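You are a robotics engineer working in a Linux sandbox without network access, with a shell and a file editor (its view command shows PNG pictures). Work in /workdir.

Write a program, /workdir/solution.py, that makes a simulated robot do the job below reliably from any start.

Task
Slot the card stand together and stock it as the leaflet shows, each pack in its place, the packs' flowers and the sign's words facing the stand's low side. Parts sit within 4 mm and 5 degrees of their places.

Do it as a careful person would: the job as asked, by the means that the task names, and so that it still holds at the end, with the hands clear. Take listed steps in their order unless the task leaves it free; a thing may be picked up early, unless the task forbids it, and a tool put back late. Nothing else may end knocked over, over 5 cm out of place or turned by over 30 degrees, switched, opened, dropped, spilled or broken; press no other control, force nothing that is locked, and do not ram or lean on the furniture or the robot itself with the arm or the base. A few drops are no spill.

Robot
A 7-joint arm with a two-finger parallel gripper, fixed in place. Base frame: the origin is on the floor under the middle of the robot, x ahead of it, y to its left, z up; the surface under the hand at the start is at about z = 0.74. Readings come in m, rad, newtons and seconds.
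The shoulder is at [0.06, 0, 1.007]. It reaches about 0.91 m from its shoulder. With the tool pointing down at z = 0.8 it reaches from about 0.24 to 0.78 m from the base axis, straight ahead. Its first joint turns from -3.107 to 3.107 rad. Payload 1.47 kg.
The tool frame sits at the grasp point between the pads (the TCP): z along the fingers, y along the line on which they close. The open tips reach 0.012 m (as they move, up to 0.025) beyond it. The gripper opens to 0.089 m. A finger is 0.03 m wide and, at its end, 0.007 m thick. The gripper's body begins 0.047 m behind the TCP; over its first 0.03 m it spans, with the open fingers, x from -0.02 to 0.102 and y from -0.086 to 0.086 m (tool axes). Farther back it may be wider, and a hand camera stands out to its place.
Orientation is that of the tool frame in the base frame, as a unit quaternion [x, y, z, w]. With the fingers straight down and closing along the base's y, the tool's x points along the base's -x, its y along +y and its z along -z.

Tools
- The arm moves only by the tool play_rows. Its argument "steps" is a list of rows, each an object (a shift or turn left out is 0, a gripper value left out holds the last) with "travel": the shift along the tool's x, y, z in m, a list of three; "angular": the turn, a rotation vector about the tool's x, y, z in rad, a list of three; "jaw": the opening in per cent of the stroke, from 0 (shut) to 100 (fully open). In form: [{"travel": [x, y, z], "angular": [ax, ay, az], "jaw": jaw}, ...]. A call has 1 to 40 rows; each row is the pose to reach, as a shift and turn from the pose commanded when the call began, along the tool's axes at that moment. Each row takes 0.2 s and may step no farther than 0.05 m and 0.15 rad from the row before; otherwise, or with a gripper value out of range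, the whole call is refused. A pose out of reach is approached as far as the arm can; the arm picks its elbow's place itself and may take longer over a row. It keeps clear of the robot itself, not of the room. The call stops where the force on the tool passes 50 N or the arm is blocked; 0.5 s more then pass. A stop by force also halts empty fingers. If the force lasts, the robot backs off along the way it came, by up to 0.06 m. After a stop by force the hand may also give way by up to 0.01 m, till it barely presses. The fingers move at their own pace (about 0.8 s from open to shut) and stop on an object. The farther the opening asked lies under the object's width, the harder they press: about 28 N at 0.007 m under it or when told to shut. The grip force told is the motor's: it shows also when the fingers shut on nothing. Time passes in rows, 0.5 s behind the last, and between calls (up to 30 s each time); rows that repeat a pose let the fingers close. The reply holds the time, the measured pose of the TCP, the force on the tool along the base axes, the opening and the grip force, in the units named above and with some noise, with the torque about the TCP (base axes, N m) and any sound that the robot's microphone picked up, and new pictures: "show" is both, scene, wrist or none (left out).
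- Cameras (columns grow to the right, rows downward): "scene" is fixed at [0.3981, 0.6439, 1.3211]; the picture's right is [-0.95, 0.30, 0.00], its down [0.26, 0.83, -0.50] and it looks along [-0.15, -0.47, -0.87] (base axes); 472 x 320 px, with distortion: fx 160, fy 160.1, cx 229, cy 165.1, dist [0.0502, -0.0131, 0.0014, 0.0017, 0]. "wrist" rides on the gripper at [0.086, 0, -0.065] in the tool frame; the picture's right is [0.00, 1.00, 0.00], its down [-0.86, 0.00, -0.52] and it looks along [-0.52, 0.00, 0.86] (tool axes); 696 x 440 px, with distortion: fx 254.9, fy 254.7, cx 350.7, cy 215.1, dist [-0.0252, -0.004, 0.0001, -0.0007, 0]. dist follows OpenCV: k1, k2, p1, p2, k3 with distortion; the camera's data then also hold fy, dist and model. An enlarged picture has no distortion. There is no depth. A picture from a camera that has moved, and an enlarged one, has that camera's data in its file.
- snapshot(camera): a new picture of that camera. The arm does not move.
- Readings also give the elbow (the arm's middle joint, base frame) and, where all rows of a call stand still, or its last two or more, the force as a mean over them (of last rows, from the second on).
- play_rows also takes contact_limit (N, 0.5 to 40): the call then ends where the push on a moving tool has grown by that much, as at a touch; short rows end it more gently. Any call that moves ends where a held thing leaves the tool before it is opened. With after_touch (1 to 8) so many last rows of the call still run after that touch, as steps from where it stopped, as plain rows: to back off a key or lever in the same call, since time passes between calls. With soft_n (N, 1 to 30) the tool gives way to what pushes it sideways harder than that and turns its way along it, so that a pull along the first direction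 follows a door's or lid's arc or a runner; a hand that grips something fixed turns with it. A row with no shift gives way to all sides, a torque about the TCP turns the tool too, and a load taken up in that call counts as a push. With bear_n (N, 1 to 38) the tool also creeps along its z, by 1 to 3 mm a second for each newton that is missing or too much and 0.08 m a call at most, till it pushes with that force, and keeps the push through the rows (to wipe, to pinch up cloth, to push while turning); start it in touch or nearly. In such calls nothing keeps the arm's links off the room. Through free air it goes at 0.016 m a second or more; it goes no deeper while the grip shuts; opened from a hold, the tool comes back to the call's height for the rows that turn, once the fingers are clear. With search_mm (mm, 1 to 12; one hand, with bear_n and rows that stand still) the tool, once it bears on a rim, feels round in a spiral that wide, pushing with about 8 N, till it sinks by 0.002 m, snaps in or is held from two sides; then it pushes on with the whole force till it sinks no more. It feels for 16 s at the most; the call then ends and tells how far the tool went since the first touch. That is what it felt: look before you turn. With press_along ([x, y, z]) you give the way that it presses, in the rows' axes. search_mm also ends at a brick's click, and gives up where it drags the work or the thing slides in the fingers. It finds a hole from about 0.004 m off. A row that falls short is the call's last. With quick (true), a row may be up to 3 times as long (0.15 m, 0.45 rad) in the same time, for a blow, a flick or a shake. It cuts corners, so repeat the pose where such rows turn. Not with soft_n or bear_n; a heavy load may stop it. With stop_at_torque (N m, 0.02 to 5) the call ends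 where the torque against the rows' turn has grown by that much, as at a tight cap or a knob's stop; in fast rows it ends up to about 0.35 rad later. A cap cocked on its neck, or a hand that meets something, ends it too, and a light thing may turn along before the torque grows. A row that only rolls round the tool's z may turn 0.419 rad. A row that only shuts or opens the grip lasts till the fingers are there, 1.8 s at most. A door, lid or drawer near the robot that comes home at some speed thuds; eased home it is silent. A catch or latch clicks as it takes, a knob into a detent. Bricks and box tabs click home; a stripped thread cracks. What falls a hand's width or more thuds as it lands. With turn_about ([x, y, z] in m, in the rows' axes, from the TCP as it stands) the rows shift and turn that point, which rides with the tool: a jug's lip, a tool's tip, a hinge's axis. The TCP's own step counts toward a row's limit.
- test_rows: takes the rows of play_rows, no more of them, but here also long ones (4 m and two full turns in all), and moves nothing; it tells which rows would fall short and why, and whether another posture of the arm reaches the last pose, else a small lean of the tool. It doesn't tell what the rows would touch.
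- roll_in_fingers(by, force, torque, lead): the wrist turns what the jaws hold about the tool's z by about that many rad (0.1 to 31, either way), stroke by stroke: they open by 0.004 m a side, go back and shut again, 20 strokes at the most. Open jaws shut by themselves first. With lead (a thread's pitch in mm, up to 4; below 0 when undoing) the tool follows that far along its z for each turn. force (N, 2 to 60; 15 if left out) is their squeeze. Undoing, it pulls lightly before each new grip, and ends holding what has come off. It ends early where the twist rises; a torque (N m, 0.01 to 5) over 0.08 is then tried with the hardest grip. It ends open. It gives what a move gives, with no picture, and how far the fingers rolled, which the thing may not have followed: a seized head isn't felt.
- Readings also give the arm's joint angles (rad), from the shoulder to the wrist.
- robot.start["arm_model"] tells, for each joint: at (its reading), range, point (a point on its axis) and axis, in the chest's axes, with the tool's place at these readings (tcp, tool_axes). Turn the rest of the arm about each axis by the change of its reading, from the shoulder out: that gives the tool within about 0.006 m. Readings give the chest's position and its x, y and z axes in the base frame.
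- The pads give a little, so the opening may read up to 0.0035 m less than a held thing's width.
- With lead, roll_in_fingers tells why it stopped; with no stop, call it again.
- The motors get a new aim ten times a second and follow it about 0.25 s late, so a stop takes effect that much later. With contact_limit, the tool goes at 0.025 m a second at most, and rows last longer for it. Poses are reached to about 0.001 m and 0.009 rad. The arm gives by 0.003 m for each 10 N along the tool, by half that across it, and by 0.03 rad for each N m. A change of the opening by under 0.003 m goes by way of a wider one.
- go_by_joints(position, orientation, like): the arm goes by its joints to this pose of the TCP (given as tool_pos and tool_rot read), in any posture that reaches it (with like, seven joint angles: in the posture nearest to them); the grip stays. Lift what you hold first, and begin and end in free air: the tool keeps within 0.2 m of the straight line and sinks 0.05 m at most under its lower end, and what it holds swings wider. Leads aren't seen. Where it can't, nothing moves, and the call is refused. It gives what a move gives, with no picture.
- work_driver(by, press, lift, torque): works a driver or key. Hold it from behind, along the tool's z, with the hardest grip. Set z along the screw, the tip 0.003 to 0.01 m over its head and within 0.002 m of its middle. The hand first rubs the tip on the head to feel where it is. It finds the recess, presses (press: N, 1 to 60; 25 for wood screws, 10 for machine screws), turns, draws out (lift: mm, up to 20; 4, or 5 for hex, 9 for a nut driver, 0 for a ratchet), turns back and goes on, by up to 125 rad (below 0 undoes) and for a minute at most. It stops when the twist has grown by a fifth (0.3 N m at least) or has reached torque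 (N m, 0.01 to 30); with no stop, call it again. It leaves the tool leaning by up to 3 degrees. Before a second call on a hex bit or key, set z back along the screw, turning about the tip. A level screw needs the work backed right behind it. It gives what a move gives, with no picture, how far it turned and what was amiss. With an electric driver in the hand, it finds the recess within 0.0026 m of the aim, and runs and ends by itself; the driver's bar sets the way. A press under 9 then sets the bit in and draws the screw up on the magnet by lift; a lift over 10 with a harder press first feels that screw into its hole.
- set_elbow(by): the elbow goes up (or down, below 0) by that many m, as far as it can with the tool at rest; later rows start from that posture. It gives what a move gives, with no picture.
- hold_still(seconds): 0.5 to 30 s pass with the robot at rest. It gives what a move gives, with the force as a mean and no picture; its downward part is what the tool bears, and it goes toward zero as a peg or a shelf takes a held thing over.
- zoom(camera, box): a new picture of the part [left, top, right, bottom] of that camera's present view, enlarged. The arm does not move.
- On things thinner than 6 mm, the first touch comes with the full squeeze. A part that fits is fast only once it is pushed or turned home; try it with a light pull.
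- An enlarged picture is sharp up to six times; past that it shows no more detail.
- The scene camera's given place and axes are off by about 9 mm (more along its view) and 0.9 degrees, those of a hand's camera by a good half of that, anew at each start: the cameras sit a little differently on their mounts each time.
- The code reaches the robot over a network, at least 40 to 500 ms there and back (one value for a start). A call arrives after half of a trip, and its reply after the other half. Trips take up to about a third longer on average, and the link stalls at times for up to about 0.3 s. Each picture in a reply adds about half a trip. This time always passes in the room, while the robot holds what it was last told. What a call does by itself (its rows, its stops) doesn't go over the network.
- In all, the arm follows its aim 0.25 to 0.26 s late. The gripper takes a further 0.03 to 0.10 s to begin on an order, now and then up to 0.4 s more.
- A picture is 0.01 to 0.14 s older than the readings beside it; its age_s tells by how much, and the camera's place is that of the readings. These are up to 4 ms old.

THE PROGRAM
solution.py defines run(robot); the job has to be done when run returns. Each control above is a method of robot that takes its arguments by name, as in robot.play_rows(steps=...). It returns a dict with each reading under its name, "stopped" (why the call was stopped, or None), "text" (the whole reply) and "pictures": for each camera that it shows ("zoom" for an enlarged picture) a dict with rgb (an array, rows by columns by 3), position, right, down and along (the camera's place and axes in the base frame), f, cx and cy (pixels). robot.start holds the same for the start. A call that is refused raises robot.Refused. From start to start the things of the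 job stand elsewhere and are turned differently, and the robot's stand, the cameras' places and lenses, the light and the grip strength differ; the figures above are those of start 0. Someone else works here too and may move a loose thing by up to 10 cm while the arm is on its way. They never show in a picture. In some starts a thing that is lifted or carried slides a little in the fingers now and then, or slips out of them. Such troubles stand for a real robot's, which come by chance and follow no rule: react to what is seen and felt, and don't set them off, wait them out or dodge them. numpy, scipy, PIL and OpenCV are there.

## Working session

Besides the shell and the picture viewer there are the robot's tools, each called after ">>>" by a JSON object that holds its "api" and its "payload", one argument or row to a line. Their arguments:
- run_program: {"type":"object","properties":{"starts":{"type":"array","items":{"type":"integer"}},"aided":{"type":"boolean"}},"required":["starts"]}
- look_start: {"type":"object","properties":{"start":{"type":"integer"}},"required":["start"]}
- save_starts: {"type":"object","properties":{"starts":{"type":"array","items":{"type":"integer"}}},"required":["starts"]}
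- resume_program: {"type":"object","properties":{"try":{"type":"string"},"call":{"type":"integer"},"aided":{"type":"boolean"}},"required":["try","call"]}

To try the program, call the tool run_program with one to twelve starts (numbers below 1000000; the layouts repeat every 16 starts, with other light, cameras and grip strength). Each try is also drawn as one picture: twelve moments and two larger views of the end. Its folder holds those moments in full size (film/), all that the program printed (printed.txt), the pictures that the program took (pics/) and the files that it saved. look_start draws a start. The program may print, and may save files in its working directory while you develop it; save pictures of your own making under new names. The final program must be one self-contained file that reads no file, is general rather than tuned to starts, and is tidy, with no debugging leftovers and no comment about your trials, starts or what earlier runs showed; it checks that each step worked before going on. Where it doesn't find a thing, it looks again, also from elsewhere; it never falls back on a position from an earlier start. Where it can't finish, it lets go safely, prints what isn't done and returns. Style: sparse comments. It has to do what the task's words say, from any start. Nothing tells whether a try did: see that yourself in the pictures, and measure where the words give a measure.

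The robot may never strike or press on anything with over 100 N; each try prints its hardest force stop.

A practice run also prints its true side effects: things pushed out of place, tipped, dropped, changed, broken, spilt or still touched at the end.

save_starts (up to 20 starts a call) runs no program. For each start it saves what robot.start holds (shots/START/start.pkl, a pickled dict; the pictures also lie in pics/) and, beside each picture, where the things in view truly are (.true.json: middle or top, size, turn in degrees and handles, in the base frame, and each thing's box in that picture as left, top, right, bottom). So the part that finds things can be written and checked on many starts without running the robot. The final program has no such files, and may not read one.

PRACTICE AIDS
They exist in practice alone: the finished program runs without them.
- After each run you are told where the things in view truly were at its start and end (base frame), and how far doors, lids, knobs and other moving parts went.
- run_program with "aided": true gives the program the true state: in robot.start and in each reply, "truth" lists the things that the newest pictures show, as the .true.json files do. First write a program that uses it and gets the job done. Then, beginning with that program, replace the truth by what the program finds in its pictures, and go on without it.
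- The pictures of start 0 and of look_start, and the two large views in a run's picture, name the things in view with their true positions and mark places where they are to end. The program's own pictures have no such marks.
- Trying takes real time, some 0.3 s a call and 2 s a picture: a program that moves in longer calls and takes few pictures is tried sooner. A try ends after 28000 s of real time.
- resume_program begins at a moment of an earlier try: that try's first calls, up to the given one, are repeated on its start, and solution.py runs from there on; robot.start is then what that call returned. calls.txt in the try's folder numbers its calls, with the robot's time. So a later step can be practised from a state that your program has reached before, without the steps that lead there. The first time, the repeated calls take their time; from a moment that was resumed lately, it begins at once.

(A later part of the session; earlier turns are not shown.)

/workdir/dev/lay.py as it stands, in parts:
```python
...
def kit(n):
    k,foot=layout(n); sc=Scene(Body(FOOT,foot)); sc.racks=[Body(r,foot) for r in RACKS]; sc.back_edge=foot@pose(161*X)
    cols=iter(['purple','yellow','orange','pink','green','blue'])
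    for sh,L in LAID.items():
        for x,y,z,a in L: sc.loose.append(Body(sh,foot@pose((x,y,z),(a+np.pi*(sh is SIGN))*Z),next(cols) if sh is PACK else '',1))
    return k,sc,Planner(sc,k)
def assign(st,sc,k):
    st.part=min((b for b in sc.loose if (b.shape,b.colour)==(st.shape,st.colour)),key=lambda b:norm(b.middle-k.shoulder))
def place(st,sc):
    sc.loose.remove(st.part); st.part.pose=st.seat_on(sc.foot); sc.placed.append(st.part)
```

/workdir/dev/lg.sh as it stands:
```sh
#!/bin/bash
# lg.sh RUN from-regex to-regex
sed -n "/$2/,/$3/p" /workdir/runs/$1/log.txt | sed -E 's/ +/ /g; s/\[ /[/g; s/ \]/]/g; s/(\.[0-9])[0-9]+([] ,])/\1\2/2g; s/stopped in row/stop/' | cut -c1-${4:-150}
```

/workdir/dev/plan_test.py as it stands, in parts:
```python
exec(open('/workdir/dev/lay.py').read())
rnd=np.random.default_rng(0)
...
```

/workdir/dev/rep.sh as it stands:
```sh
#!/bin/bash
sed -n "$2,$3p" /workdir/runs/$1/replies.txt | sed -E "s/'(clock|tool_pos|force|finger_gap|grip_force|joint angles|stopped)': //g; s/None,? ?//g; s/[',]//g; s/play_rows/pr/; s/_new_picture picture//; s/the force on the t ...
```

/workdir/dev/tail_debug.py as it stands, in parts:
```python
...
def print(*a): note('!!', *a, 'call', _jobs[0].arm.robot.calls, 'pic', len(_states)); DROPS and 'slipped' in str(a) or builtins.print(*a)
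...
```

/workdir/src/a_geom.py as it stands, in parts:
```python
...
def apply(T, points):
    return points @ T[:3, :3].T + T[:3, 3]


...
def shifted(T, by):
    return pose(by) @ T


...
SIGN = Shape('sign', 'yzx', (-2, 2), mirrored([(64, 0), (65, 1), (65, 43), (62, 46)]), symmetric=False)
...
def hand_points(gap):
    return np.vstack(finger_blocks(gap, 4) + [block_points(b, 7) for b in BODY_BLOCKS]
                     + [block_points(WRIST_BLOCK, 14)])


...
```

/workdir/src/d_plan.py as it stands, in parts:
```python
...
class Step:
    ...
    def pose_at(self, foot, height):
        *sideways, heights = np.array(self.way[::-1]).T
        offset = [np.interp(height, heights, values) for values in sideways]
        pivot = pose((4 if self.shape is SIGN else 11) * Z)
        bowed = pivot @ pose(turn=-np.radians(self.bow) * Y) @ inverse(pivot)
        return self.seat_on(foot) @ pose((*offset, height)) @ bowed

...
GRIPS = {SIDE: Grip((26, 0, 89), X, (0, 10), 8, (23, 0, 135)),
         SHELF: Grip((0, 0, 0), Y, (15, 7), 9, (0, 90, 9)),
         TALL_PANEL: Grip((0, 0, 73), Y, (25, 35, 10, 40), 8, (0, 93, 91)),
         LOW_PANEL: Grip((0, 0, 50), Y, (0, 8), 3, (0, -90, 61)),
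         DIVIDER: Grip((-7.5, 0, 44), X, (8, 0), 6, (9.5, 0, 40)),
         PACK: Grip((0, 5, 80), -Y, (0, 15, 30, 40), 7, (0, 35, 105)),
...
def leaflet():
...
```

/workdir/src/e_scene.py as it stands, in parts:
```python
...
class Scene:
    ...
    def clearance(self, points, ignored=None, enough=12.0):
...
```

```bash
cd /workdir && bash dev/lg.sh 021_start55 '^left side' '^right side' 130 | head -50; bash dev/rep.sh 021_start55 56 66 230; bash dev/lg.sh 021_start63 '^sign' '^review' 130 | head -20;  bash dev/lg.sh 021_start60 '^blue' '^purple' 130 | head -12; bash dev/lg.sh 021_start57 '^front tall' '^middle tall' 130 | head -20
```

```text
left side 82.7 call 47
 hold True 6.0 20.0 [26. 0. 114.17] [180. 0. 0.] lean 0
 look 0.97 [0.1 0.1 -0.1] [-0.0 -0.0 0.]
 gap 6.0 6.0 [0.1, -1.1, 0.7] [-0.24 0.8 -0.5] [-0.1 -0.2 0.3]
 watch 5 1.0
 held 0.84 [-0.5 -0.1 0.1] [-0.1 0.1 0.0]
 foot 0.97 [0.0 -0.1 -0.2] [0. 0. 0.0]
 down 20.8 21 [0.2, 0.1, -0.6] None
 watch 5 1.0
 held 0.83 [-0.2 0.0 -0.0] [0.0 0.1 0.0]
 foot 0.98 [-0.1 0.0 -0.0] [0. 0. -0.0]
 stuck 7.0
 stuck 2.9
 stuck 1.2
 down 1.3 -3 [-0.8, 0.1, 0.6] stop
 foot 0.56 [-3.8 -0.8 -0.0] [0. 0. 0.0]
 seen 0.96 [-9.2 -0.3 -0.] [-0.1 0.0 -0.2]
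 foot 0.47 [-4.2 -0.6 0.1] [0. 0. 0.0]
 seen 0.97 [-9.2 -0.1 0.2] [-0.0 0.0 0.0]
orient side [0.973, 0.4, 0.3, 0.2]
hues []
 hold True 6.0 20.0 [26. 0. 114.17] [180. 0. 0.] lean 0
 gap 6.1 6.0 [0.5, 0.0, 0.0] [-0.19 -0.3 0.4] [0.0 0.0 0.1]
 watch 5 1.0
 held 0.85 [-0.3 -0.2 0.0] [-0.1 0.0 0.0]
 foot 0.65 [-3.9 -0.7 0.0] [0. 0. 0.0]
 down 21.3 21 [-0.6, 0.2, -0.7] None
 watch 5 1.0
 held 0.85 [-0.1 -0.0 0.0] [-0.0 0.0 0.0]
 foot 0.98 [-5.3 -0.1 -0.0] [0. 0. 0.1]
 down 0.2 -3 [-1.6, -2.0, 5.7] None
 foot 0.97 [0.1 -0.2 0.0] [0. 0. 0.0]
 seen 0.96 [0.0 0.7 0.0] [0.0 0.0 -0.2]
hues []
right side 167.9 call 88
56 pr [travel approach] 11 {102.3 [0.3735 0.3797 0.9214] [0.7 -0.1 0.1] 0.006 27.0 [1.248 0.134 -0.384 2.025 0.065 0.997 0.042] } []
57 zoom [insert close_up ] 0 {} []
58 zoom [insert align ] 0 {} []
59 pr [insert lower] 10 {106.5 [0.3745 0.379 0.889] [0.2 0.1 -0.6] 0.006 27.2 [1.239 0.176 -0.374 2.075 0.077 0.904 0.04] } []
60 zoom [insert close_up ] 0 {} []
61 zoom [insert align ] 0 {} []
62 pr [insert lower] 22 {112.1 [0.3764 0.3809 0.8753] [-0.3 0.0 -1.0] 0.006 27.3 [1.225 0.204 -0.365 2.082 0.101 0.867 0.014] "stopped in row 20: "} []
63 pr [insert lower] 17 {116.6 [0.3762 0.3815 0.8712] [0.4 -0.2 -0.6] 0.006 26.8 [1.22 0.218 -0.358 2.077 0.101 0.869 0.014] "stopped in row 17: "} []
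64 pr [insert lower] 15 {120.2 [0.3756 0.3811 0.8695] [-0.2 -0.7 1.1] 0.006 27.6 [1.222 0.209 -0.354 2.096 0.094 0.841 0.026] "stopped in row 14: "} []
65 pr [insert lower] 14 {124.2 [0.3749 0.3785 0.8696] [-0.8 0.1 0.6] 0.006 27.7 [1.213 0.209 -0.351 2.091 0.101 0.864 0.019] "stopped in row 14: "} []
66 pr [insert release set_gap] 2 {125.7 [0.3749 0.3785 0.8696] [-0.4 0.1 -0.7] 0.0138 0.0 [1.211 0.209 -0.351 2.089 0.101 0.864 0.019] } []
sign 873.0 call 418
 hold True 4.0 18.0 [-0. 69.1 51.19] [104.0 -104.0 37.8] lean 40
 look 0.96 [-0.3 -0.0 -0.] [-0. -0.0 0.0]
 gap 3.8 4.0 [-0.7, -0.2, 0.5] [0.52 -0.6 0.0] [-0.0 0.1 0.1]
 watch 4 1.0
 held 0.93 [-0.3 -0.1 0.2] [-0.1 -0.1 0.0]
 foot 0.92 [0.0 0.3 -0.] [0. 0. 0.0]
 stuck 48.6
 down 21.2 21 [-0.8, -0.6, -0.4] None
 watch 4 1.0
 held 0.93 [0.0 0.0 -0.0] [0.0 0.0 -0.0]
 foot 0.9 [-0.15 -0.8 0.0] [0. 0. -0.0]
 down 9.9 10 [0.8, 1.1, -1.4] None
 foot 0.95 [0.8 0.4 0.1] [0. 0. -0.2]
 seen 0.91 [-0.1 0.2 0.0] [0.1 0.2 0.0]
orient sign [1.507, 1.0, 1.0, 0.9]
hues []
 foot 0.95 [-0.2 0.1 0.1] [0. 0. 0.0]
review side 0.83 [0.1 0.1 -0.0] [-0.2 0.0 -0.2] 
blue pack 1005.0 call 435
 hold True 18.0 32.0 [0. 17.75 105.5] [110.4 -110.4 29.5] lean 30
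 look 0.94 [-0.1 0.1 -0.0] [-0.1 0. -0.1]
 gap 17.8 18.0 [-0.6, 0.2, 0.2] [-0.21 -0.0 -0.1] [-0.1 0.0 0.2]
 watch 1 1.0
 held 0.87 [-0.0 -0.1 -0.4] [-0.1 0.0 -0.0]
 foot 0.92 [0.4 0.5 -0.0] [0. 0. 0.1]
 down 40.5 42 [0.8, 0.1, -0.4] None
 watch 1 0.0
!! blue pack: it has slid in the fingers call 448 pic 154
 foot 0.93 [-0. -0.0 -0.] [0. 0. 0.]
 spot [102.69 83.6 -1.5] [-0. 0. 0.1]
front tall panel 551.8 call 251
 hold True 4.0 18.0 [-0. -10.59 95.7] [-113.4 -113.4 -25.1] lean 25
 look 0.87 [0.1 -0.0 -0.0] [0.0 -0.0 -0.0]
 gap 4.0 4.0 [0.1, 0.4, 0.0] [-0.53 0.4 -0.5] [-0.2 0.1 0.1]
 watch 4 1.0
 held 0.94 [-0.3 -0.3 -0.1] [-0.1 0.2 -0.0]
 foot 0.95 [-0.2 0.2 0.0] [0. 0. -0.0]
 down 55.9 57 [0.1, -0.2, -0.9] None
 watch 4 1.0
 held 0.94 [0.9 -0.0 -0.0] [0.0 -0.5 0.0]
 foot 0.94 [0.1 -0.1 -0.1] [0. 0. 0.0]
 stuck 32.0
 down 31.8 -3 [-1.5, -1.1, 2.1] stop
 held 0.91 [0.6 -0.1 -0.0] [-0.0 -0.3 0.0]
 foot 0.94 [0.4 0.0 -0.0] [0. 0. -0.0]
 stuck 31.9
 down 31.8 -3 [-1.6, -0.8, 2.4] stop
 watch 4 1.0
 held 0.9 [0.05 0.0 -0.0] [0.0 -0. 0.0]
 foot 0.93 [0.2 0.0 -0.0] [0. 0. 0.0]
```

```bash
cd /workdir && cat > /tmp/c1.py <<'E'
exec(open('/workdir/dev/lay.py').read())
k,sc,pl=kit(0)
for st in leaflet():
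    assign(st,sc,k); sc.loose.remove(st.part); g=GRIPS[st.shape]; w=st.shape.size@g.axis
    for g in ([g] if st.shape is not SIGN else [replace(g,tip=(0,y,32)) for y in (53,56,58)]):
      for lean in g.leans:
        tool=g.tool(lean,w); H=np.arange(st.drop,70,2)
        c=[sc.clearance(apply(st.pose_at(sc.foot,h)@tool,hand_points(w))) for h in H]
        o=[sc.clearance(apply(shifted(st.pose_at(sc.foot,st.drop),h*Z)@tool,hand_points(w+g.slack))) for h in range(0,60,2)]
        if min(c+o)<4: print(st.name,g.tip,lean,'closed %.1f at %d'%(min(c),H[np.argmin(c)]),'open %.1f at %d'%(min(o),2*np.argmin(o)))
    sc.loose.append(st.part); place(st,sc)
E
python3 /tmp/c1.py
```

```text
front tall panel (0, 0, 73) 35 closed 3.8 at 0 open 3.5 at 0
front tall panel (0, 0, 73) 40 closed 3.0 at 0 open 2.7 at 0
middle tall panel (0, 0, 73) 35 closed 3.8 at 0 open 3.5 at 0
middle tall panel (0, 0, 73) 40 closed 3.0 at 0 open 2.7 at 0
low panel (0, 0, 50) 0 closed 1.9 at 10 open 1.0 at 0
low panel (0, 0, 50) 8 closed 1.3 at 10 open -0.2 at 0
front divider (-7.5, 0, 44) 8 closed 3.6 at 0 open 3.5 at 0
front divider (-7.5, 0, 44) 0 closed 3.0 at 0 open 3.0 at 0
middle divider (-7.5, 0, 44) 8 closed 3.6 at 0 open 3.5 at 0
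middle divider (-7.5, 0, 44) 0 closed 3.0 at 0 open 3.0 at 0
back divider (-7.5, 0, 44) 8 closed 3.6 at 0 open 3.5 at 0
back divider (-7.5, 0, 44) 0 closed 3.0 at 0 open 3.0 at 0
pink pack (0, 5, 80) 40 closed 3.6 at 0 open 2.2 at 0
green pack (0, 5, 80) 40 closed 3.2 at 0 open 2.2 at 0
yellow pack (0, 5, 80) 15 closed 2.5 at 0 open 2.0 at 0
yellow pack (0, 5, 80) 30 closed 1.5 at 0 open -1.0 at 0
yellow pack (0, 5, 80) 40 closed 1.5 at 0 open -2.0 at 0
blue pack (0, 5, 80) 15 closed 2.5 at 0 open 2.0 at 0
blue pack (0, 5, 80) 30 closed 1.5 at 0 open -1.0 at 0
blue pack (0, 5, 80) 40 closed 1.5 at 0 open -2.0 at 0
purple pack (0, 5, 80) 15 closed 2.5 at 0 open 2.0 at 0
purple pack (0, 5, 80) 30 closed 1.5 at 0 open -1.0 at 0
purple pack (0, 5, 80) 40 closed 1.5 at 0 open -2.0 at 0
orange pack (0, 5, 80) 15 closed 2.5 at 0 open 2.0 at 0
orange pack (0, 5, 80) 30 closed 1.5 at 0 open -1.0 at 0
orange pack (0, 5, 80) 40 closed 1.5 at 0 open -2.0 at 0
sign (0, 53, 32) 40 closed 1.5 at 10 open 1.5 at 0
sign (0, 56, 32) 40 closed 3.8 at 10 open 2.3 at 0
sign (0, 58, 32) 40 closed 4.3 at 10 open 2.9 at 0
```

```bash
cd /workdir && ls && wc -l src/*.py && cat dev/build.sh && cat src/a_geom.py src/d_plan.py
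```

```text
d0
dev
pics
runs
shots
solution.py
src
start0
  314 src/a_geom.py
  431 src/b_vision.py
  195 src/c_arm.py
   93 src/d_plan.py
  282 src/e_scene.py
  198 src/f_grasp.py
  538 src/g_job.py
 2051 total
#!/bin/bash
cd /workdir
if [ "$1" = final ]; then cat src/[a-z]_*.py | grep -v '#dbg$' > solution.py
else cat src/[a-z]_*.py dev/tail_debug.py > solution.py; [ -n "$1" ] && echo "$1" >> solution.py; fi
python3 -c "exec(open('/workdir/solution.py').read())"
"""Slots the card stand together and stocks it, in the leaflet's order.

Parts are found and measured by fitting their edge models to hand camera pictures.
Lengths are in mm. Stand axes: x from the low side to the back, y to the left, z up.
"""
from copy import copy
from dataclasses import dataclass, replace
from functools import lru_cache
from itertools import islice, product

import cv2
import numpy as np
from scipy.optimize import least_squares, linear_sum_assignment
from scipy.spatial.transform import Rotation

X, Y, Z = np.eye(3)


# ---------------------------------------------------------------- poses

def pose(at=(0, 0, 0), turn=(0, 0, 0)):
    T = np.eye(4)
    T[:3, :3] = cv2.Rodrigues(np.array(turn, float))[0]
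    T[:3, 3] = at
    return T


def frame(at, x, y, z):
    return pose(at, Rotation.from_matrix(np.column_stack([x, y, z])).as_rotvec())


def inverse(T):
    return np.linalg.inv(T)


def apply(T, points):
    return points @ T[:3, :3].T + T[:3, 3]


def turn_of(T):
    return Rotation.from_matrix(T[:3, :3]).as_rotvec()


def yaw_of(T):
    return np.arctan2(T[1, 0] - T[0, 1], T[0, 0] + T[1, 1])


def shifted(T, by):
    return pose(by) @ T


def norm(v):
    return np.linalg.norm(v, axis=-1)


def unit(v):
    return v / np.maximum(norm(v), 1e-9)[..., None]


def wrap(angle):
    return (angle + np.pi) % (2 * np.pi) - np.pi


def apart(A, B):
    return norm(A[:3, 3] - B[:3, 3]), norm(turn_of(inverse(A) @ B))


def angle_between(a, b):
    return np.arccos(np.clip(a @ b, -1, 1))


def turning(a, b):
    """The shortest turn that takes one direction to the other."""
    axis = np.cross(a, b)
    return pose(turn=unit(axis if norm(axis) > 1e-6 else np.cross(a, (1, 1e-3, 0))) * angle_between(a, b))


def between(A, B, share):
    way = inverse(A) @ B
    return A @ pose(way[:3, 3] * share, turn_of(way) * share)


HALF_TURN = pose(turn=np.pi * Z)
FLIPS = [pose(), HALF_TURN, pose(turn=np.pi * X), pose(turn=np.pi * Y)]


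# ---------------------------------------------------------------- the kit

class Shape:
    """A flat part: an outline with holes, drawn in two axes and extruded along the third."""

    MARGIN = 30

    def __init__(self, name, axes, span, outline, holes=(), symmetric=True):
        self.name, self.symmetric, self.span = name, symmetric, span
        self.basis = np.array([{'x': X, 'y': Y, 'z': Z}[a] for a in axes])
        self.loops = [np.array(outline, float)] + [np.array(h[::-1], float) for h in holes]
        self.low = np.append(self.loops[0].min(0), span[0])
        self.high = np.append(self.loops[0].max(0), span[1])
        self.corners = np.array([[*p, s] for p in outline for s in span]) @ self.basis
        self.middle = (self.low + self.high) / 2 @ self.basis
        self.size = (self.high - self.low) @ self.basis
        self.radius = norm(self.size) / 2
        self._make_distance_map()
        self._make_edge_points()

    def _make_distance_map(self):
        self.origin, self.grid = self.low[:2] - self.MARGIN, 4 if self.radius < 300 else 2
        columns, rows = ((self.high[:2] + self.MARGIN - self.origin) * self.grid).astype(int)
        solid = np.zeros((rows, columns), np.uint8)
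        cv2.fillPoly(solid, [np.round((p - self.origin) * self.grid).astype(np.int32)
                             for p in self.loops], 1)
        self.map = (cv2.distanceTransform(1 - solid, cv2.DIST_L2, 5)
                    - cv2.distanceTransform(solid, cv2.DIST_L2, 5) + solid) / self.grid
        moments = cv2.moments(solid)
        balance = np.array([moments['m10'], moments['m01']]) / moments['m00'] / self.grid + self.origin
        self.centroid = np.append(balance, np.mean(self.span)) @ self.basis

    def _make_edge_points(self):
        edges = []
        for loop in self.loops:
            ring = np.column_stack([loop, np.zeros(len(loop))])
            ahead = np.roll(ring, -1, 0)
            outward = np.cross(unit(ahead - ring), Z)
            for a, b, n, before in zip(ring, ahead, outward, np.roll(outward, 1, 0)):
                for level, face in zip(self.span, (-Z, Z)):
                    edges.append((a + level * Z, b + level * Z, n, face, loop is self.loops[0]))
                if np.cross(before, n)[2] > 0:
                    edges.append((a + self.span[0] * Z, a + self.span[1] * Z, before, n,
                                  loop is self.loops[0]))
        self.long_edges = [e[:2] @ self.basis for e in edges if norm(e[1] - e[0]) > 25]
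        rows = []
        for a, b, first, second, outer in edges:
            length = norm(b - a)
            count = int(np.ceil(min(length / 1.2, 3 + length / 5)))
            for s in (np.arange(count) + 0.5) / count:
                rows.append([*(a + s * (b - a)), *unit(b - a), *first, *second, outer])
        rows = np.array(rows)
        self.points, self.tangents, self.first, self.second = (
            rows[:, i:i + 3] @ self.basis for i in (0, 3, 6, 9))
        self.outer = rows[:, 12] > 0

    def _planar_distance(self, q):
        cell = np.rint((q[..., :2] - self.origin) * self.grid).astype(int)
        rows, columns = self.map.shape
        return self.map[cell[..., 1].clip(0, rows - 1), cell[..., 0].clip(0, columns - 1)]

    def distance(self, points):
        q = points @ self.basis.T
        a = self._planar_distance(q)
        b = np.maximum(self.span[0] - q[..., 2], q[..., 2] - self.span[1])
        return np.where((a > 0) & (b > 0), np.hypot(a, b), np.maximum(a, b))

    def hides(self, points, eye):
        q = points @ self.basis.T
        way = eye @ self.basis.T - q + 1e-9
        a, b = (self.low + 0.15 - q) / way, (self.high - 0.15 - q) / way
        enter = np.maximum(np.minimum(a, b).max(1), 0)
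        leave = np.minimum(np.maximum(a, b).min(1), 1)
        hit = enter < leave
        s = enter[hit, None] + (leave - enter)[hit, None] * np.linspace(0, 1, 24)
        inside = self._planar_distance(q[hit, None] + s[..., None] * way[hit, None]) < -0.1
        hit[hit] = inside.any(1)
        return hit


def rectangle(width, height, x=0.0, y=0.0):
    return [(x + i * width / 2, y + j * height / 2) for i, j in ((-1, -1), (1, -1), (1, 1), (-1, 1))]


def mirrored(half):
    return half + [(-a, b) for a, b in half[::-1]]


def crest(right, left, top, bevel):
    return [(right, top - bevel), (right - bevel, top), (left + bevel, top), (left, top - bevel)]


def rack(top, outline, slots=()):
    return Shape('rack', 'xyz', (MAT_TOP, top), outline, slots)


def side_outline():
    line = [(-52, 0), (52, 0)] + crest(52, 41.25, 102, 1.5) + [(41.25, 88)]
    for middle, step, slot in ((26, 102, 58), (0, 72, 28), (-26, 42, 28)):
        tread = crest(middle + 10.75, middle - 10.75, step, 1.5)
        tab = [(middle + 5, step)] + crest(middle + 5, middle - 5, step + 33, 2) + [(middle - 5, step)]
        line += [(middle + 10.75, step - 14)] + tread[:2] + tab + tread[2:] + [(middle - 10.75, slot)]
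    return line + [(-41.25, 28)] + crest(-41.25, -52, 42, 1.5)


def panel_outline(height):
    notch = [(77.65, 0), (80.15, 2.5), (80.15, 10), (86.85, 10), (86.85, 2.5), (89.35, 0)]
    return mirrored(notch + [(100, 0), (100, height - 5), (95, height)])


FOOT = Shape('foot', 'xyz', (0, 16), rectangle(146, 210, -9),
             [rectangle(105, 7, 0, 83.5), rectangle(105, 7, 0, -83.5), rectangle(5, 131, -69)],
             symmetric=False)
SIDE = Shape('side', 'xzy', (-3, 3), side_outline(), symmetric=False)
SHELF = Shape('shelf', 'xyz', (0, 9), rectangle(20.6, 196),
              [rectangle(11, 7, 0, y) for y in (-83.5, 0, 83.5)])
TALL_PANEL = Shape('tall panel', 'yzx', (-2, 2), panel_outline(91))
LOW_PANEL = Shape('low panel', 'yzx', (-2, 2), panel_outline(61))
DIVIDER = Shape('divider', 'xzy', (-3, 3),
                mirrored([(3.5, 0), (5, 1.5), (5, 9), (9.5, 9), (9.5, 54), (5.5, 58)]))
PACK = Shape('pack', 'yzx', (-9, 9), rectangle(74, 105, 0, 52.5), symmetric=False)
SIGN = Shape('sign', 'yzx', (-2, 2), mirrored([(64, 0), (65, 1), (65, 43), (62, 46)]), symmetric=False)

MAT_TOP, TABLE_TOP = -1.5, -11.0  # from the underside of the foot's model
BOARD = Shape('board', 'xyz', (TABLE_TOP, MAT_TOP), rectangle(322, 840, -4))
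COMB_SLOTS, COMBS = (13, 50, 87, 124), (230, 330)
COMB = [(138, 18)] + [(x + 2.7 * side, z) for x in COMB_SLOTS[::-1]
                      for side, z in ((1, 18), (1, 1), (-1, 1), (-1, 18))] + [(-1, 18), (-1, MAT_TOP), (138, MAT_TOP)]
RACKS = [rack(20, rectangle(8, 840, 151)),
         rack(14, rectangle(144, 187, 64.8, -319.5),
              [rectangle(20.6, 77, x, y) for x in (9.8, 64.8, 119.8) for y in (-272, -367)]),
         rack(18, rectangle(122, 80, 68, -175), [rectangle(108, 7.5, 68, y) for y in (-152, -198)]),
         rack(12, rectangle(24, 148, -78.2, -339), [rectangle(5.2, 132, -78.2, -339)]),
         rack(10, rectangle(28, 120, -131.2, -195), [rectangle(11.3, 7.3, -131.2, y) for y in (-150, -195, -240)]),
         *(rack(6, rectangle(130, 10, -85, y)) for y in COMBS),
         *(Shape('rack', 'xzy', (y - 8, y + 8), COMB) for y in COMBS)]


@dataclass(eq=False)
class Body:
    shape: Shape
    pose: np.ndarray
    colour: str = ''
    support: float = 0.0
    riders: tuple = ()

    @property
    def middle(self):
        return apply(self.pose, self.shape.middle)

    @property
    def corners(self):
        return apply(self.pose, self.shape.corners)

    @property
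    def points(self):
        return apply(self.pose, self.shape.points)

    def distance(self, points):
        return self.shape.distance(apply(inverse(self.pose), points))

    @property
    def twins(self):
        """Its models that are turned over and yet look the same."""
        return [self.flipped(flip) for flip in FLIPS[:4 if self.shape is SHELF else 1 + self.shape.symmetric]]

    def flipped(self, flip):
        return replace(self, pose=self.pose @ pose(self.shape.middle) @ flip @ pose(-self.shape.middle))


def in_sight(points, eye, bodies):
    seen = np.ones(len(points), bool)
    for body in bodies:
        if seen.any():
            back = inverse(body.pose)
            seen[seen] = ~body.shape.hides(apply(back, points[seen]), apply(back, eye))
    return seen


# ---------------------------------------------------------------- the hand

FULL_GAP = 88.9
CAMERA = frame((86, 0, -65), Y, (-0.856, 0, -0.517), (-0.517, 0, 0.856))
CLEAR_RAY = unit(np.array([-0.28, 0, 0.96]))
FINGER_BLOCKS = [((-12, 12), (0, 6.5), (-3, 0)), ((-15.5, 15.5), (0, 6.5), (-39, -3)),
                 ((-8, 8), (6, 13), (-39, -7)), ((-13, 13), (2, 17), (-50, -39)),
                 ((-13, 13), (2, 26), (-70, -53)), ((-8, 8), (4, 38), (-70, -57)),
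                 ((-8, 8), (38, 51), (-75, -60))]
BODY_BLOCKS = [((-25, 25), (-48, 48), (-80, -47)), ((-37, 37), (-48, 48), (-160, -80)),
               ((-66, -36), (-16, 16), (-120, -78)), ((70, 108), (-22, 22), (-98, -62))]
WRIST_BLOCK = ((-48, 48), (-48, 48), (-300, -160))
PAD = np.array([(x, 0, z) for x in np.arange(-15, 16) for z in np.arange(-30, 1) if abs(x) <= 12 - z], float)


def tip_reach(gap):
    return np.sqrt(55 ** 2 - (gap / 2 - 9) ** 2) - 29.5


def block_points(block, spacing):
    axes = [np.linspace(a, b, int((b - a) / spacing) + 2) for a, b in block]
    points = np.stack(np.meshgrid(*axes), -1).reshape(-1, 3)
    return points[((points == points.min(0)) | (points == points.max(0))).any(1)]


def finger_blocks(gap, spacing):
    return [(block_points(block, spacing) + (0, gap / 2, tip_reach(gap))) * (1, side, 1)
            for block in FINGER_BLOCKS for side in (1, -1)]


@lru_cache(maxsize=64)
def hand_points(gap):
    return np.vstack(finger_blocks(gap, 4) + [block_points(b, 7) for b in BODY_BLOCKS]
                     + [block_points(WRIST_BLOCK, 14)])


def hand_at(at, camera_side, lean):
    """Tool pose that points down, leaning away from the camera's side by so many degrees."""
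    c, s = np.cos(np.radians(lean)), np.sin(np.radians(lean))
    x, z = camera_side * c + Z * s, camera_side * s - Z * c
    return frame(at, x, np.cross(z, x), z)


def heading(angle):
    return np.array([np.cos(angle), np.sin(angle), 0.0])


def viewpoint(target, camera_side, lean, distance):
    return hand_at(target, camera_side, lean) @ pose(-CAMERA[:3, 3] - distance * CLEAR_RAY)


# ---------------------------------------------------------------- the leaflet

@dataclass
class Grip:
    """How an upright part is held for fitting, in its own axes."""
    tip: tuple
    camera_side: np.ndarray
    leans: tuple
    slack: float
    watched: tuple

    @property
    def axis(self):
        return abs(np.cross(self.camera_side, Z))

    def mirrored(self):
        flip = np.array([1, -1, 1])
        return replace(self, tip=self.tip * flip, camera_side=self.camera_side * flip, watched=self.watched * flip)

    def tool(self, lean, width):
        return hand_at(self.tip, self.camera_side, lean) @ pose(-tip_reach(width) * Z)


@dataclass
class Step:
    """A part's seat in the stand, and the offsets from it that the part passes on its way in.

    At the height `mouth` it enters a slot without a bevel, and at `halt` it is checked for having
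    caught at one end. Where the hand has no room to go all the way, it is let go at the height
    `drop`, bowed forward by `bow` degrees.
    """
    name: str
    shape: Shape
    seat: tuple
    way: list
    colour: str = ''
    mouth: float = np.inf
    halt: float = 0.0
    drop: float = 0.0
    bow: float = 0.0
    part: Body = None
    last_rest: np.ndarray = None
    makes_way_for: Body = None
    misses: int = 0

    def seat_on(self, foot):
        return foot.pose @ pose(self.seat + SLOT_FLOOR * Z)

    def pose_at(self, foot, height):
        *sideways, heights = np.array(self.way[::-1]).T
        offset = [np.interp(height, heights, values) for values in sideways]
        pivot = pose((4 if self.shape is SIGN else 11) * Z)
        bowed = pivot @ pose(turn=-np.radians(self.bow) * Y) @ inverse(pivot)
        return self.seat_on(foot) @ pose((*offset, height)) @ bowed

    def is_seated(self, foot):
        seat = Body(self.shape, self.seat_on(foot))
        twin = min(self.part.twins, key=lambda body: apart(body.pose, seat.pose)[1])
        off, turn = twin.middle - seat.middle, apart(twin.pose, seat.pose)[1]
        return (norm(off) < 3.3 and off[2] < 2.2 and turn < np.radians(4.5)
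                and norm(twin.corners - seat.corners).max() < 5.5)


SLOT_FLOOR = 2.5
GRIPS = {SIDE: Grip((26, 0, 89), X, (0, 10), 8, (23, 0, 135)),
         SHELF: Grip((0, 0, 0), Y, (15, 7), 9, (0, 90, 9)),
         TALL_PANEL: Grip((0, 0, 73), Y, (25, 35, 10, 40), 8, (0, 93, 91)),
         LOW_PANEL: Grip((0, 0, 50), Y, (0, 8), 3, (0, -90, 61)),
         DIVIDER: Grip((-7.5, 0, 44), X, (8, 0), 6, (9.5, 0, 40)),
         PACK: Grip((0, 5, 80), -Y, (0, 15, 30, 40), 7, (0, 35, 105)),
         SIGN: Grip((0, 53, 32), -Y, (40,), 3, (0, -60, 46))}
HUES = {'pink': -10, 'green': 80, 'yellow': 49, 'blue': -150, 'purple': -68, 'orange': 33}
TIERS = (('front', 'pink', 'green'), ('middle', 'yellow', 'blue'), ('back', 'purple', 'orange'))


def leaflet():
    steps = [Step(f'{name} side', SIDE, (0, y, 0), [(0, 0, 21)], mouth=13.5)
             for name, y in (('left', 83.5), ('right', -83.5))]
    tiers = [(name, colours, 26 * i - 26, 30 * i + 42) for i, (name, *colours) in enumerate(TIERS)]
    steps += [Step(f'{name} shelf', SHELF, (x, 0, z), [(0, 0, 38)], halt=28) for name, _, x, z in tiers]
    for name, _, x, z in tiers:
        way = [(2, 0, 28)] if name == 'back' else [(-2.5, 0, 57), (-1.5, 0, 50), (0, 0, 42), (0.4, 0, 36), (0.4, 0, 28)]
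        steps.append(Step(f'{name} tall panel', TALL_PANEL, (x + 13, 0, z - 23.3), way + [(0, 0, 20)]))
    steps.append(Step('low panel', LOW_PANEL, (-39, 0, 18.7), [(-2, 0, 28), (0, 0, 20)], drop=10, bow=2.5))
    steps += [Step(f'{name} divider', DIVIDER, (x, 0, z + 0.5), [(-2, 0, 50), (0, 0, 36), (0, 0, 14)])
              for name, _, x, z in tiers]
    for _, colours, x, z in tiers:
        steps += [Step(f'{colour} pack', PACK, (x, 41.75 * side, z + 9),
                       [(-2.5, 2.5 * side, 42), (0, -0.8 * side, 34)], colour)
                  for colour, side in zip(colours, (1, -1))]
    return steps + [Step('sign', SIGN, (-69, 0, 0), [(0, 0, 21)], mouth=13.5, drop=10, bow=3.5)]
```

```bash
cd /workdir && cat src/e_scene.py
```

```text
# ---------------------------------------------------------------- what stands where

TABLE = 740.0
# How high a part stands in its rack, and up to where the rack hides it.
RACKED = {PACK: (1, 16), TALL_PANEL: (1, 19), SIDE: (1, 19), SHELF: (6, 7), LOW_PANEL: (1, 19),
          SIGN: (1, 14), DIVIDER: (2, 12)}
FAR_SHIFTS = np.array([(x, y, 0, 0, 0, turn) for x in range(-120, 121, 6) for y in range(-120, 121, 6)
                       for turn in np.arange(-10, 11) * 0.04])
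MAT_POINTS = np.array([(x, y, MAT_TOP) for x in range(-150, 141, 10) for y in range(-400, 401, 10)])
SURE, LIKELY = 0.75, 0.62


def gap_between(body, other):
    if norm(body.middle - other.middle) > body.shape.radius + other.shape.radius:
        return np.inf
    return other.distance(body.points).min()


def carry(bodies, move):
    for body in bodies:
        body.pose = move @ body.pose


def face_points(x, ys, zs):
    return np.array([(x, y, z) for y in ys for z in zs], float)


class Scene:
    def __init__(self, foot):
        self.foot, self.loose, self.placed, self.racks = foot, [], [], []
        self.board, self.back_edge = Body(BOARD, foot.pose), None

    @property
    def stand(self):
        return [self.foot] + self.placed

    @property
    def things(self):
        return self.stand + self.loose

    @property
    def bodies(self):
        return self.things + self.racks

    @property
    def level(self):
        return self.foot.pose[2, 3]

    @property
    def top(self):
        return max([self.level + SIDE.size[2]] + [b.corners[:, 2].max() for b in self.things])

    # ---- room

    def off_mat(self, points):
        return (abs(apply(inverse(self.board.pose), points) - BOARD.middle) - BOARD.size / 2)[:, :2].max(1)

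    def ground(self, points, stray=None):
        """The height of the mat, the table, the sloping leaflet behind them, or unknown things far off.

        A stray part shows that the table is free as far out as it lies.
        """
        beyond, behind = self.off_mat(points), apply(inverse(self.back_edge), points)[:, 0]
        rise = np.maximum(1.45 * behind, 0.8 * (beyond - 80))
        if stray:
            rise -= (self.ground(stray.corners) - stray.corners[:, 2]).max(initial=0)
        return self.level + np.where(beyond < 0, MAT_TOP, TABLE_TOP + rise.clip(0, 260)) - 1

    def clearance(self, points, ignored=None, enough=12.0):
        least = min(enough, (points[:, 2] - self.ground(points, ignored)).min())
        points = points[points[:, 2] < self.top + enough]
        for body in self.bodies:
            if body is not ignored and least > 0:
                low, high = body.corners.min(0) - least, body.corners.max(0) + least
                near = points
                for axis in (2, 1, 0):
                    near = near[(near[:, axis] > low[axis]) & (near[:, axis] < high[axis])]
                least = body.distance(near).min(initial=least)
        return least

    def lift_needed(self, points, berth):
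        """How far the points must rise to pass over all that is within the berth of them."""
        floor = self.ground(points).clip(self.level + 15) if self.racks else self.top
        lift = (floor - points[:, 2]).max()
        for body in self.bodies:
            centre, sizes, angle = cv2.minAreaRect(body.corners[:, :2].astype(np.float32))
            q = apply(inverse(pose((*centre, 0), np.radians(angle) * Z)), points)
            near = (abs(q[:, :2]) < np.array(sizes) / 2 + berth).all(1)
            if near.any():
                lift = max(lift, body.corners[:, 2].max() - points[near, 2].min())
        return lift

    def share_seen(self, body, eye):
        return in_sight(body.points, eye, self.bodies).mean()

    # ---- the kit as it is laid out

    def find_board(self, views):
        self.racks = [Body(shape, self.board.pose) for shape in RACKS]
        if not any(self.follow([self.board] + self.racks, views, far=far) for far in (False, True)):
            raise Setback('the work board was not found')
        self.back_edge = self.board.pose @ pose((BOARD.high[0] + 4) * X)

    def rack_top(self, shape):
        return self.level + RACKED[shape][1]

    def refit(self, body, views):
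        return fit(body, views, self.bodies, (2, 2, 2, 0.02, 0.02, 0.03), self.rack_top(body.shape))

    def locate_near(self, shape, T, views):
        body, turn = Body(shape, T), 3 / norm(shape.size[:2] / 2)
        others = [b for b in self.things if norm(b.middle - body.middle) > 1]
        search(body, views, others, (2, 2, 2, 0.01, 0.01, turn), self.rack_top(shape), count=300)
        fit(body, views, others, (2, 2, 2, 0.02, 0.02, 0.03), self.rack_top(shape))
        return body

    def find_racked(self, shape, count, field, views):
        found = []
        for T in field.candidates(shape, pose(RACKED[shape][0] * Z), 13, 80):
            if len(found) < count + 10 and all(gap_between(Body(shape, T), b) > 1 for b in self.things):
                found.append(self.locate_near(shape, T, views))
        for _ in range(count):
            best = max(found, key=lambda b: b.support, default=None)
            if best is None or best.support < 0.68:
                return
            self.loose.append(best)
            found = [b for b in found if gap_between(b, best) > 1]
            for body in found:
                if norm(body.middle - best.middle) < 120:
                    self.refit(body, views)

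    # ---- colours and print

    def share_printed(self, body, views, side, ys, zs):
        """The share of these points of a pack's face that differ from its plain rim, if they are seen."""
        differs = []
        for view in views:
            rim, colours = (colours_on(body, face_points(9 * side, *grid), side * X, view, self.bodies)
                            for grid in (((-32, 32), range(70, 101, 5)), (ys, zs)))
            if len(rim) > 2:
                card = np.median(rim, 0)
                differs += list((abs(tint_of(colours) - tint_of(card)) > 0.45 * abs(tint_of(card))) if side < 0
                                else colours.sum(1) < 0.8 * card.sum())
        return np.mean(differs) if len(differs) > 10 else None

    def lettering(self, sign, views, side):
        """How much the brightness flickers along the line of words on this face, if it is seen."""
        rows = [colours_on(sign, face_points(2 * side, range(-54, 55, 3), [29]), side * X, view, self.bodies)
                for view in views]
        return max((abs(np.diff(np.log(row.sum(1) + 20))).mean() for row in rows if len(row) > 10), default=None)

    def print_agrees(self, body, views):
        """From 0 to over 1: how well the print lies where the model has it, facing -x."""
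        if body.shape is SIGN:
            words = self.lettering(body, views, -1)
            return 0.45 if words is None else min(words / 0.3, 2)
        flower = self.share_printed(body, views, -1, range(-20, 21, 4), (85, 90))
        small_print = self.share_printed(body, views, 1, (-25, -23, -21, 21, 23, 25), range(56, 61))
        return (0.45 if flower is None else flower) + min(small_print or 0, 0.25)

    def orient(self, body, views, flips):
        """Turns the model over so that it faces as the thing does."""
        first, ranked = replace(body), []
        for flip in flips:
            body.pose = first.flipped(flip).pose
            merit = fit(body, views, self.bodies, (1, 1, 1, 0.01, 0.01, 0.01), pivot=body.shape.middle)
            if body.shape in (PACK, SIGN):
                merit += 0.3 * self.print_agrees(body, views)
            ranked.append((merit + 0.004 * (body.pose[2, 2] + (not ranked)), body.pose, body.support))
        note('orient', body.shape.name, [round(r[0], 3) for r in ranked])  #dbg
        _, body.pose, body.support = max(ranked, key=lambda entry: entry[0])

    def hue_of(self, pack, views):
        rim = np.arange(70, 101, 5)
        patches = [(face_points(0, range(-25, 26, 5), [105]), Z)]
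        for side in (1, -1):
            patches += [(face_points(9 * side, (-32, 32), rim), side * X),
                        (face_points(0, [37 * side], rim), side * Y)]
        return np.angle(sum(tint_of(colours_on(pack, *patch, view, self.bodies)).sum()
                            for patch in patches for view in views))

    def name_packs(self, views):
        packs = [b for b in self.loose if b.shape is PACK and not b.colour]
        names = [name for name in HUES if name not in [b.colour for b in self.things]]
        hues = [self.hue_of(pack, views) for pack in packs]
        note('hues', np.degrees(hues))  #dbg
        misses = wrap(np.subtract.outer(hues, np.radians([HUES[name] for name in names]))) ** 2
        for i, j in zip(*linear_sum_assignment(misses)):
            packs[i].colour = names[j]

    # ---- things that have moved

    def follow(self, bodies, views, held=(), far=False):
        """Moves bodies that belong together to where the views show them; tells whether they do."""
        lead, before = bodies[0], bodies[0].pose
        others = [b for b in self.bodies if b is not lead] + list(held)
        spread = np.array((2, 2, 0.3, 0.001, 0.001, 2.5 / lead.shape.radius))

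        def adjust(method, riders, *arguments, **options):
            group = replace(lead, riders=tuple(riders))
            method(group, views, *arguments, self.level + 3, **options)
            carry(bodies, pose(group.pose[:3, 3], yaw_of(group.pose) * Z) @ inverse(lead.pose))
            return group.support

        racks = [body for body in bodies if body in self.racks]
        if far:
            adjust(search, bodies[1:], bodies[1:], (4, 4, 0.1, 0, 0, 0.02), count=2000, seeds=FAR_SHIFTS)
        expected = lead.pose
        adjust(search, racks, others, spread, count=300)
        support = adjust(fit, racks, others, spread, prior=expected)
        note(' ', lead.shape.name, round(support, 2), show(inverse(before) @ lead.pose))  #dbg
        seen = support > (SURE if far else LIKELY)
        if not seen:
            carry(bodies, before @ inverse(lead.pose))
        return seen

    def relocate(self, views, held=()):
        """Finds the stand after a large shift, and the board if that went with it."""
        before, on_board = self.foot.pose, [self.board] + self.racks + self.loose
        if not self.follow(self.stand, views, held, far=True):
            return False
        move = self.foot.pose @ inverse(before)
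        carry(on_board, move)
        if not self.follow(on_board, views, held):
            carry(on_board, inverse(move))
        return True

    def measure(self, body, views, reach):
        """Fits the model where it is, unless the thing is clearly seen somewhere near."""
        others, middle = [b for b in self.bodies if b is not body], body.shape.middle
        arms = np.sqrt((body.shape.size ** 2).sum() - body.shape.size ** 2) / 2
        spread = reach * np.r_[1, 1, 1, 1 / arms]
        tilted, pushed = replace(body), replace(body)
        search(tilted, views, others, spread, pivot=middle)
        search(pushed, views, others, spread * np.repeat((2.5, 0.1), 3), pivot=middle)
        best = max((tilted, pushed), key=lambda guess: fit(guess, views, others, spread, pivot=middle))
        fit(body, views, others, (0.7, 0.7, 0.4, 0.01, 0.01, 0.01), pivot=middle)
        if best.support > body.support + 0.15 / len(views):
            body.pose, body.support = best.pose, best.support

    def settle(self, body):
        """Sets a model squarely on the mat if that is how the thing rests."""
        up = np.round(body.pose[2, :3])
        square = pose(body.middle) @ turning(body.pose[:3, :3] @ unit(up), Z) @ pose(-body.middle) @ body.pose
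        sink = apply(square, body.shape.corners)[:, 2].min() - self.level - MAT_TOP
        if norm(up) == 1 and abs(sink) < 2 and norm(apply(square, body.shape.corners) - body.corners).max() < 1.5:
            body.pose = shifted(square, -0.5 * sink * Z)

    def could_rest(self, body, slack):
        """Whether the body touches something and cuts through nothing."""
        gaps = [gap_between(body, other) for other in self.bodies + [self.board] if other is not body]
        return abs(min(body.corners[:, 2].min() - self.level - TABLE_TOP, *gaps)) < slack

    def unexplained(self, views, known, colour):
        """The views without the edges of the known bodies and, if the colour differs from it, the mat."""
        rest = []
        for view in views:
            mat = colours_on(self.board, MAT_POINTS, Z, view, self.bodies)
            rest.append(view.without(known, tint_of(np.median(mat, 0)) if len(mat) > 20 and colour != 'blue' else None))
        return rest

    def find_strays(self, shape, colour, views):
        """Likely poses of a part that may lie anyhow, first on the board and then beside it."""
        known = [replace(body) for body in self.things]
        for body in known:
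            fit(body, views, known + self.racks, (1, 1, 0.5, 0.02, 0.02, 0.01), pivot=body.shape.middle)
        views = self.unexplained(views, known + self.racks + [self.board], colour)
        for top, within in ((230, lambda points: self.off_mat(points) < 15),
                            (30, lambda points: abs(self.off_mat(points) - 100) < 100)):
            lines = lines_in_space(views, self.level + np.arange(TABLE_TOP, top, 3), 2 * shape.radius, within)
            guesses = [guess for line in lines[:80]
                       for guess in poses_along(shape, line, views, self.level + TABLE_TOP - 3, 12)]
            guesses = distinct((Body(shape, T) for _, T in sorted(guesses, key=lambda guess: -guess[0])), 4)
            found = list(islice((body for body in guesses if self.could_rest(body, 7)), 30))
            for body in found:
                self.measure(body, views, 2)
            found = [body for body in found if body.support > 0.5 and self.could_rest(body, 3)]
            found = list(distinct(sorted(found, key=lambda body: -body.support), 5))
            [note('  stray', round(b.support, 2), apply(inverse(self.foot.pose), b.middle), b.pose[2, :3]) for b in found[:4]]  #dbg
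            yield found
```

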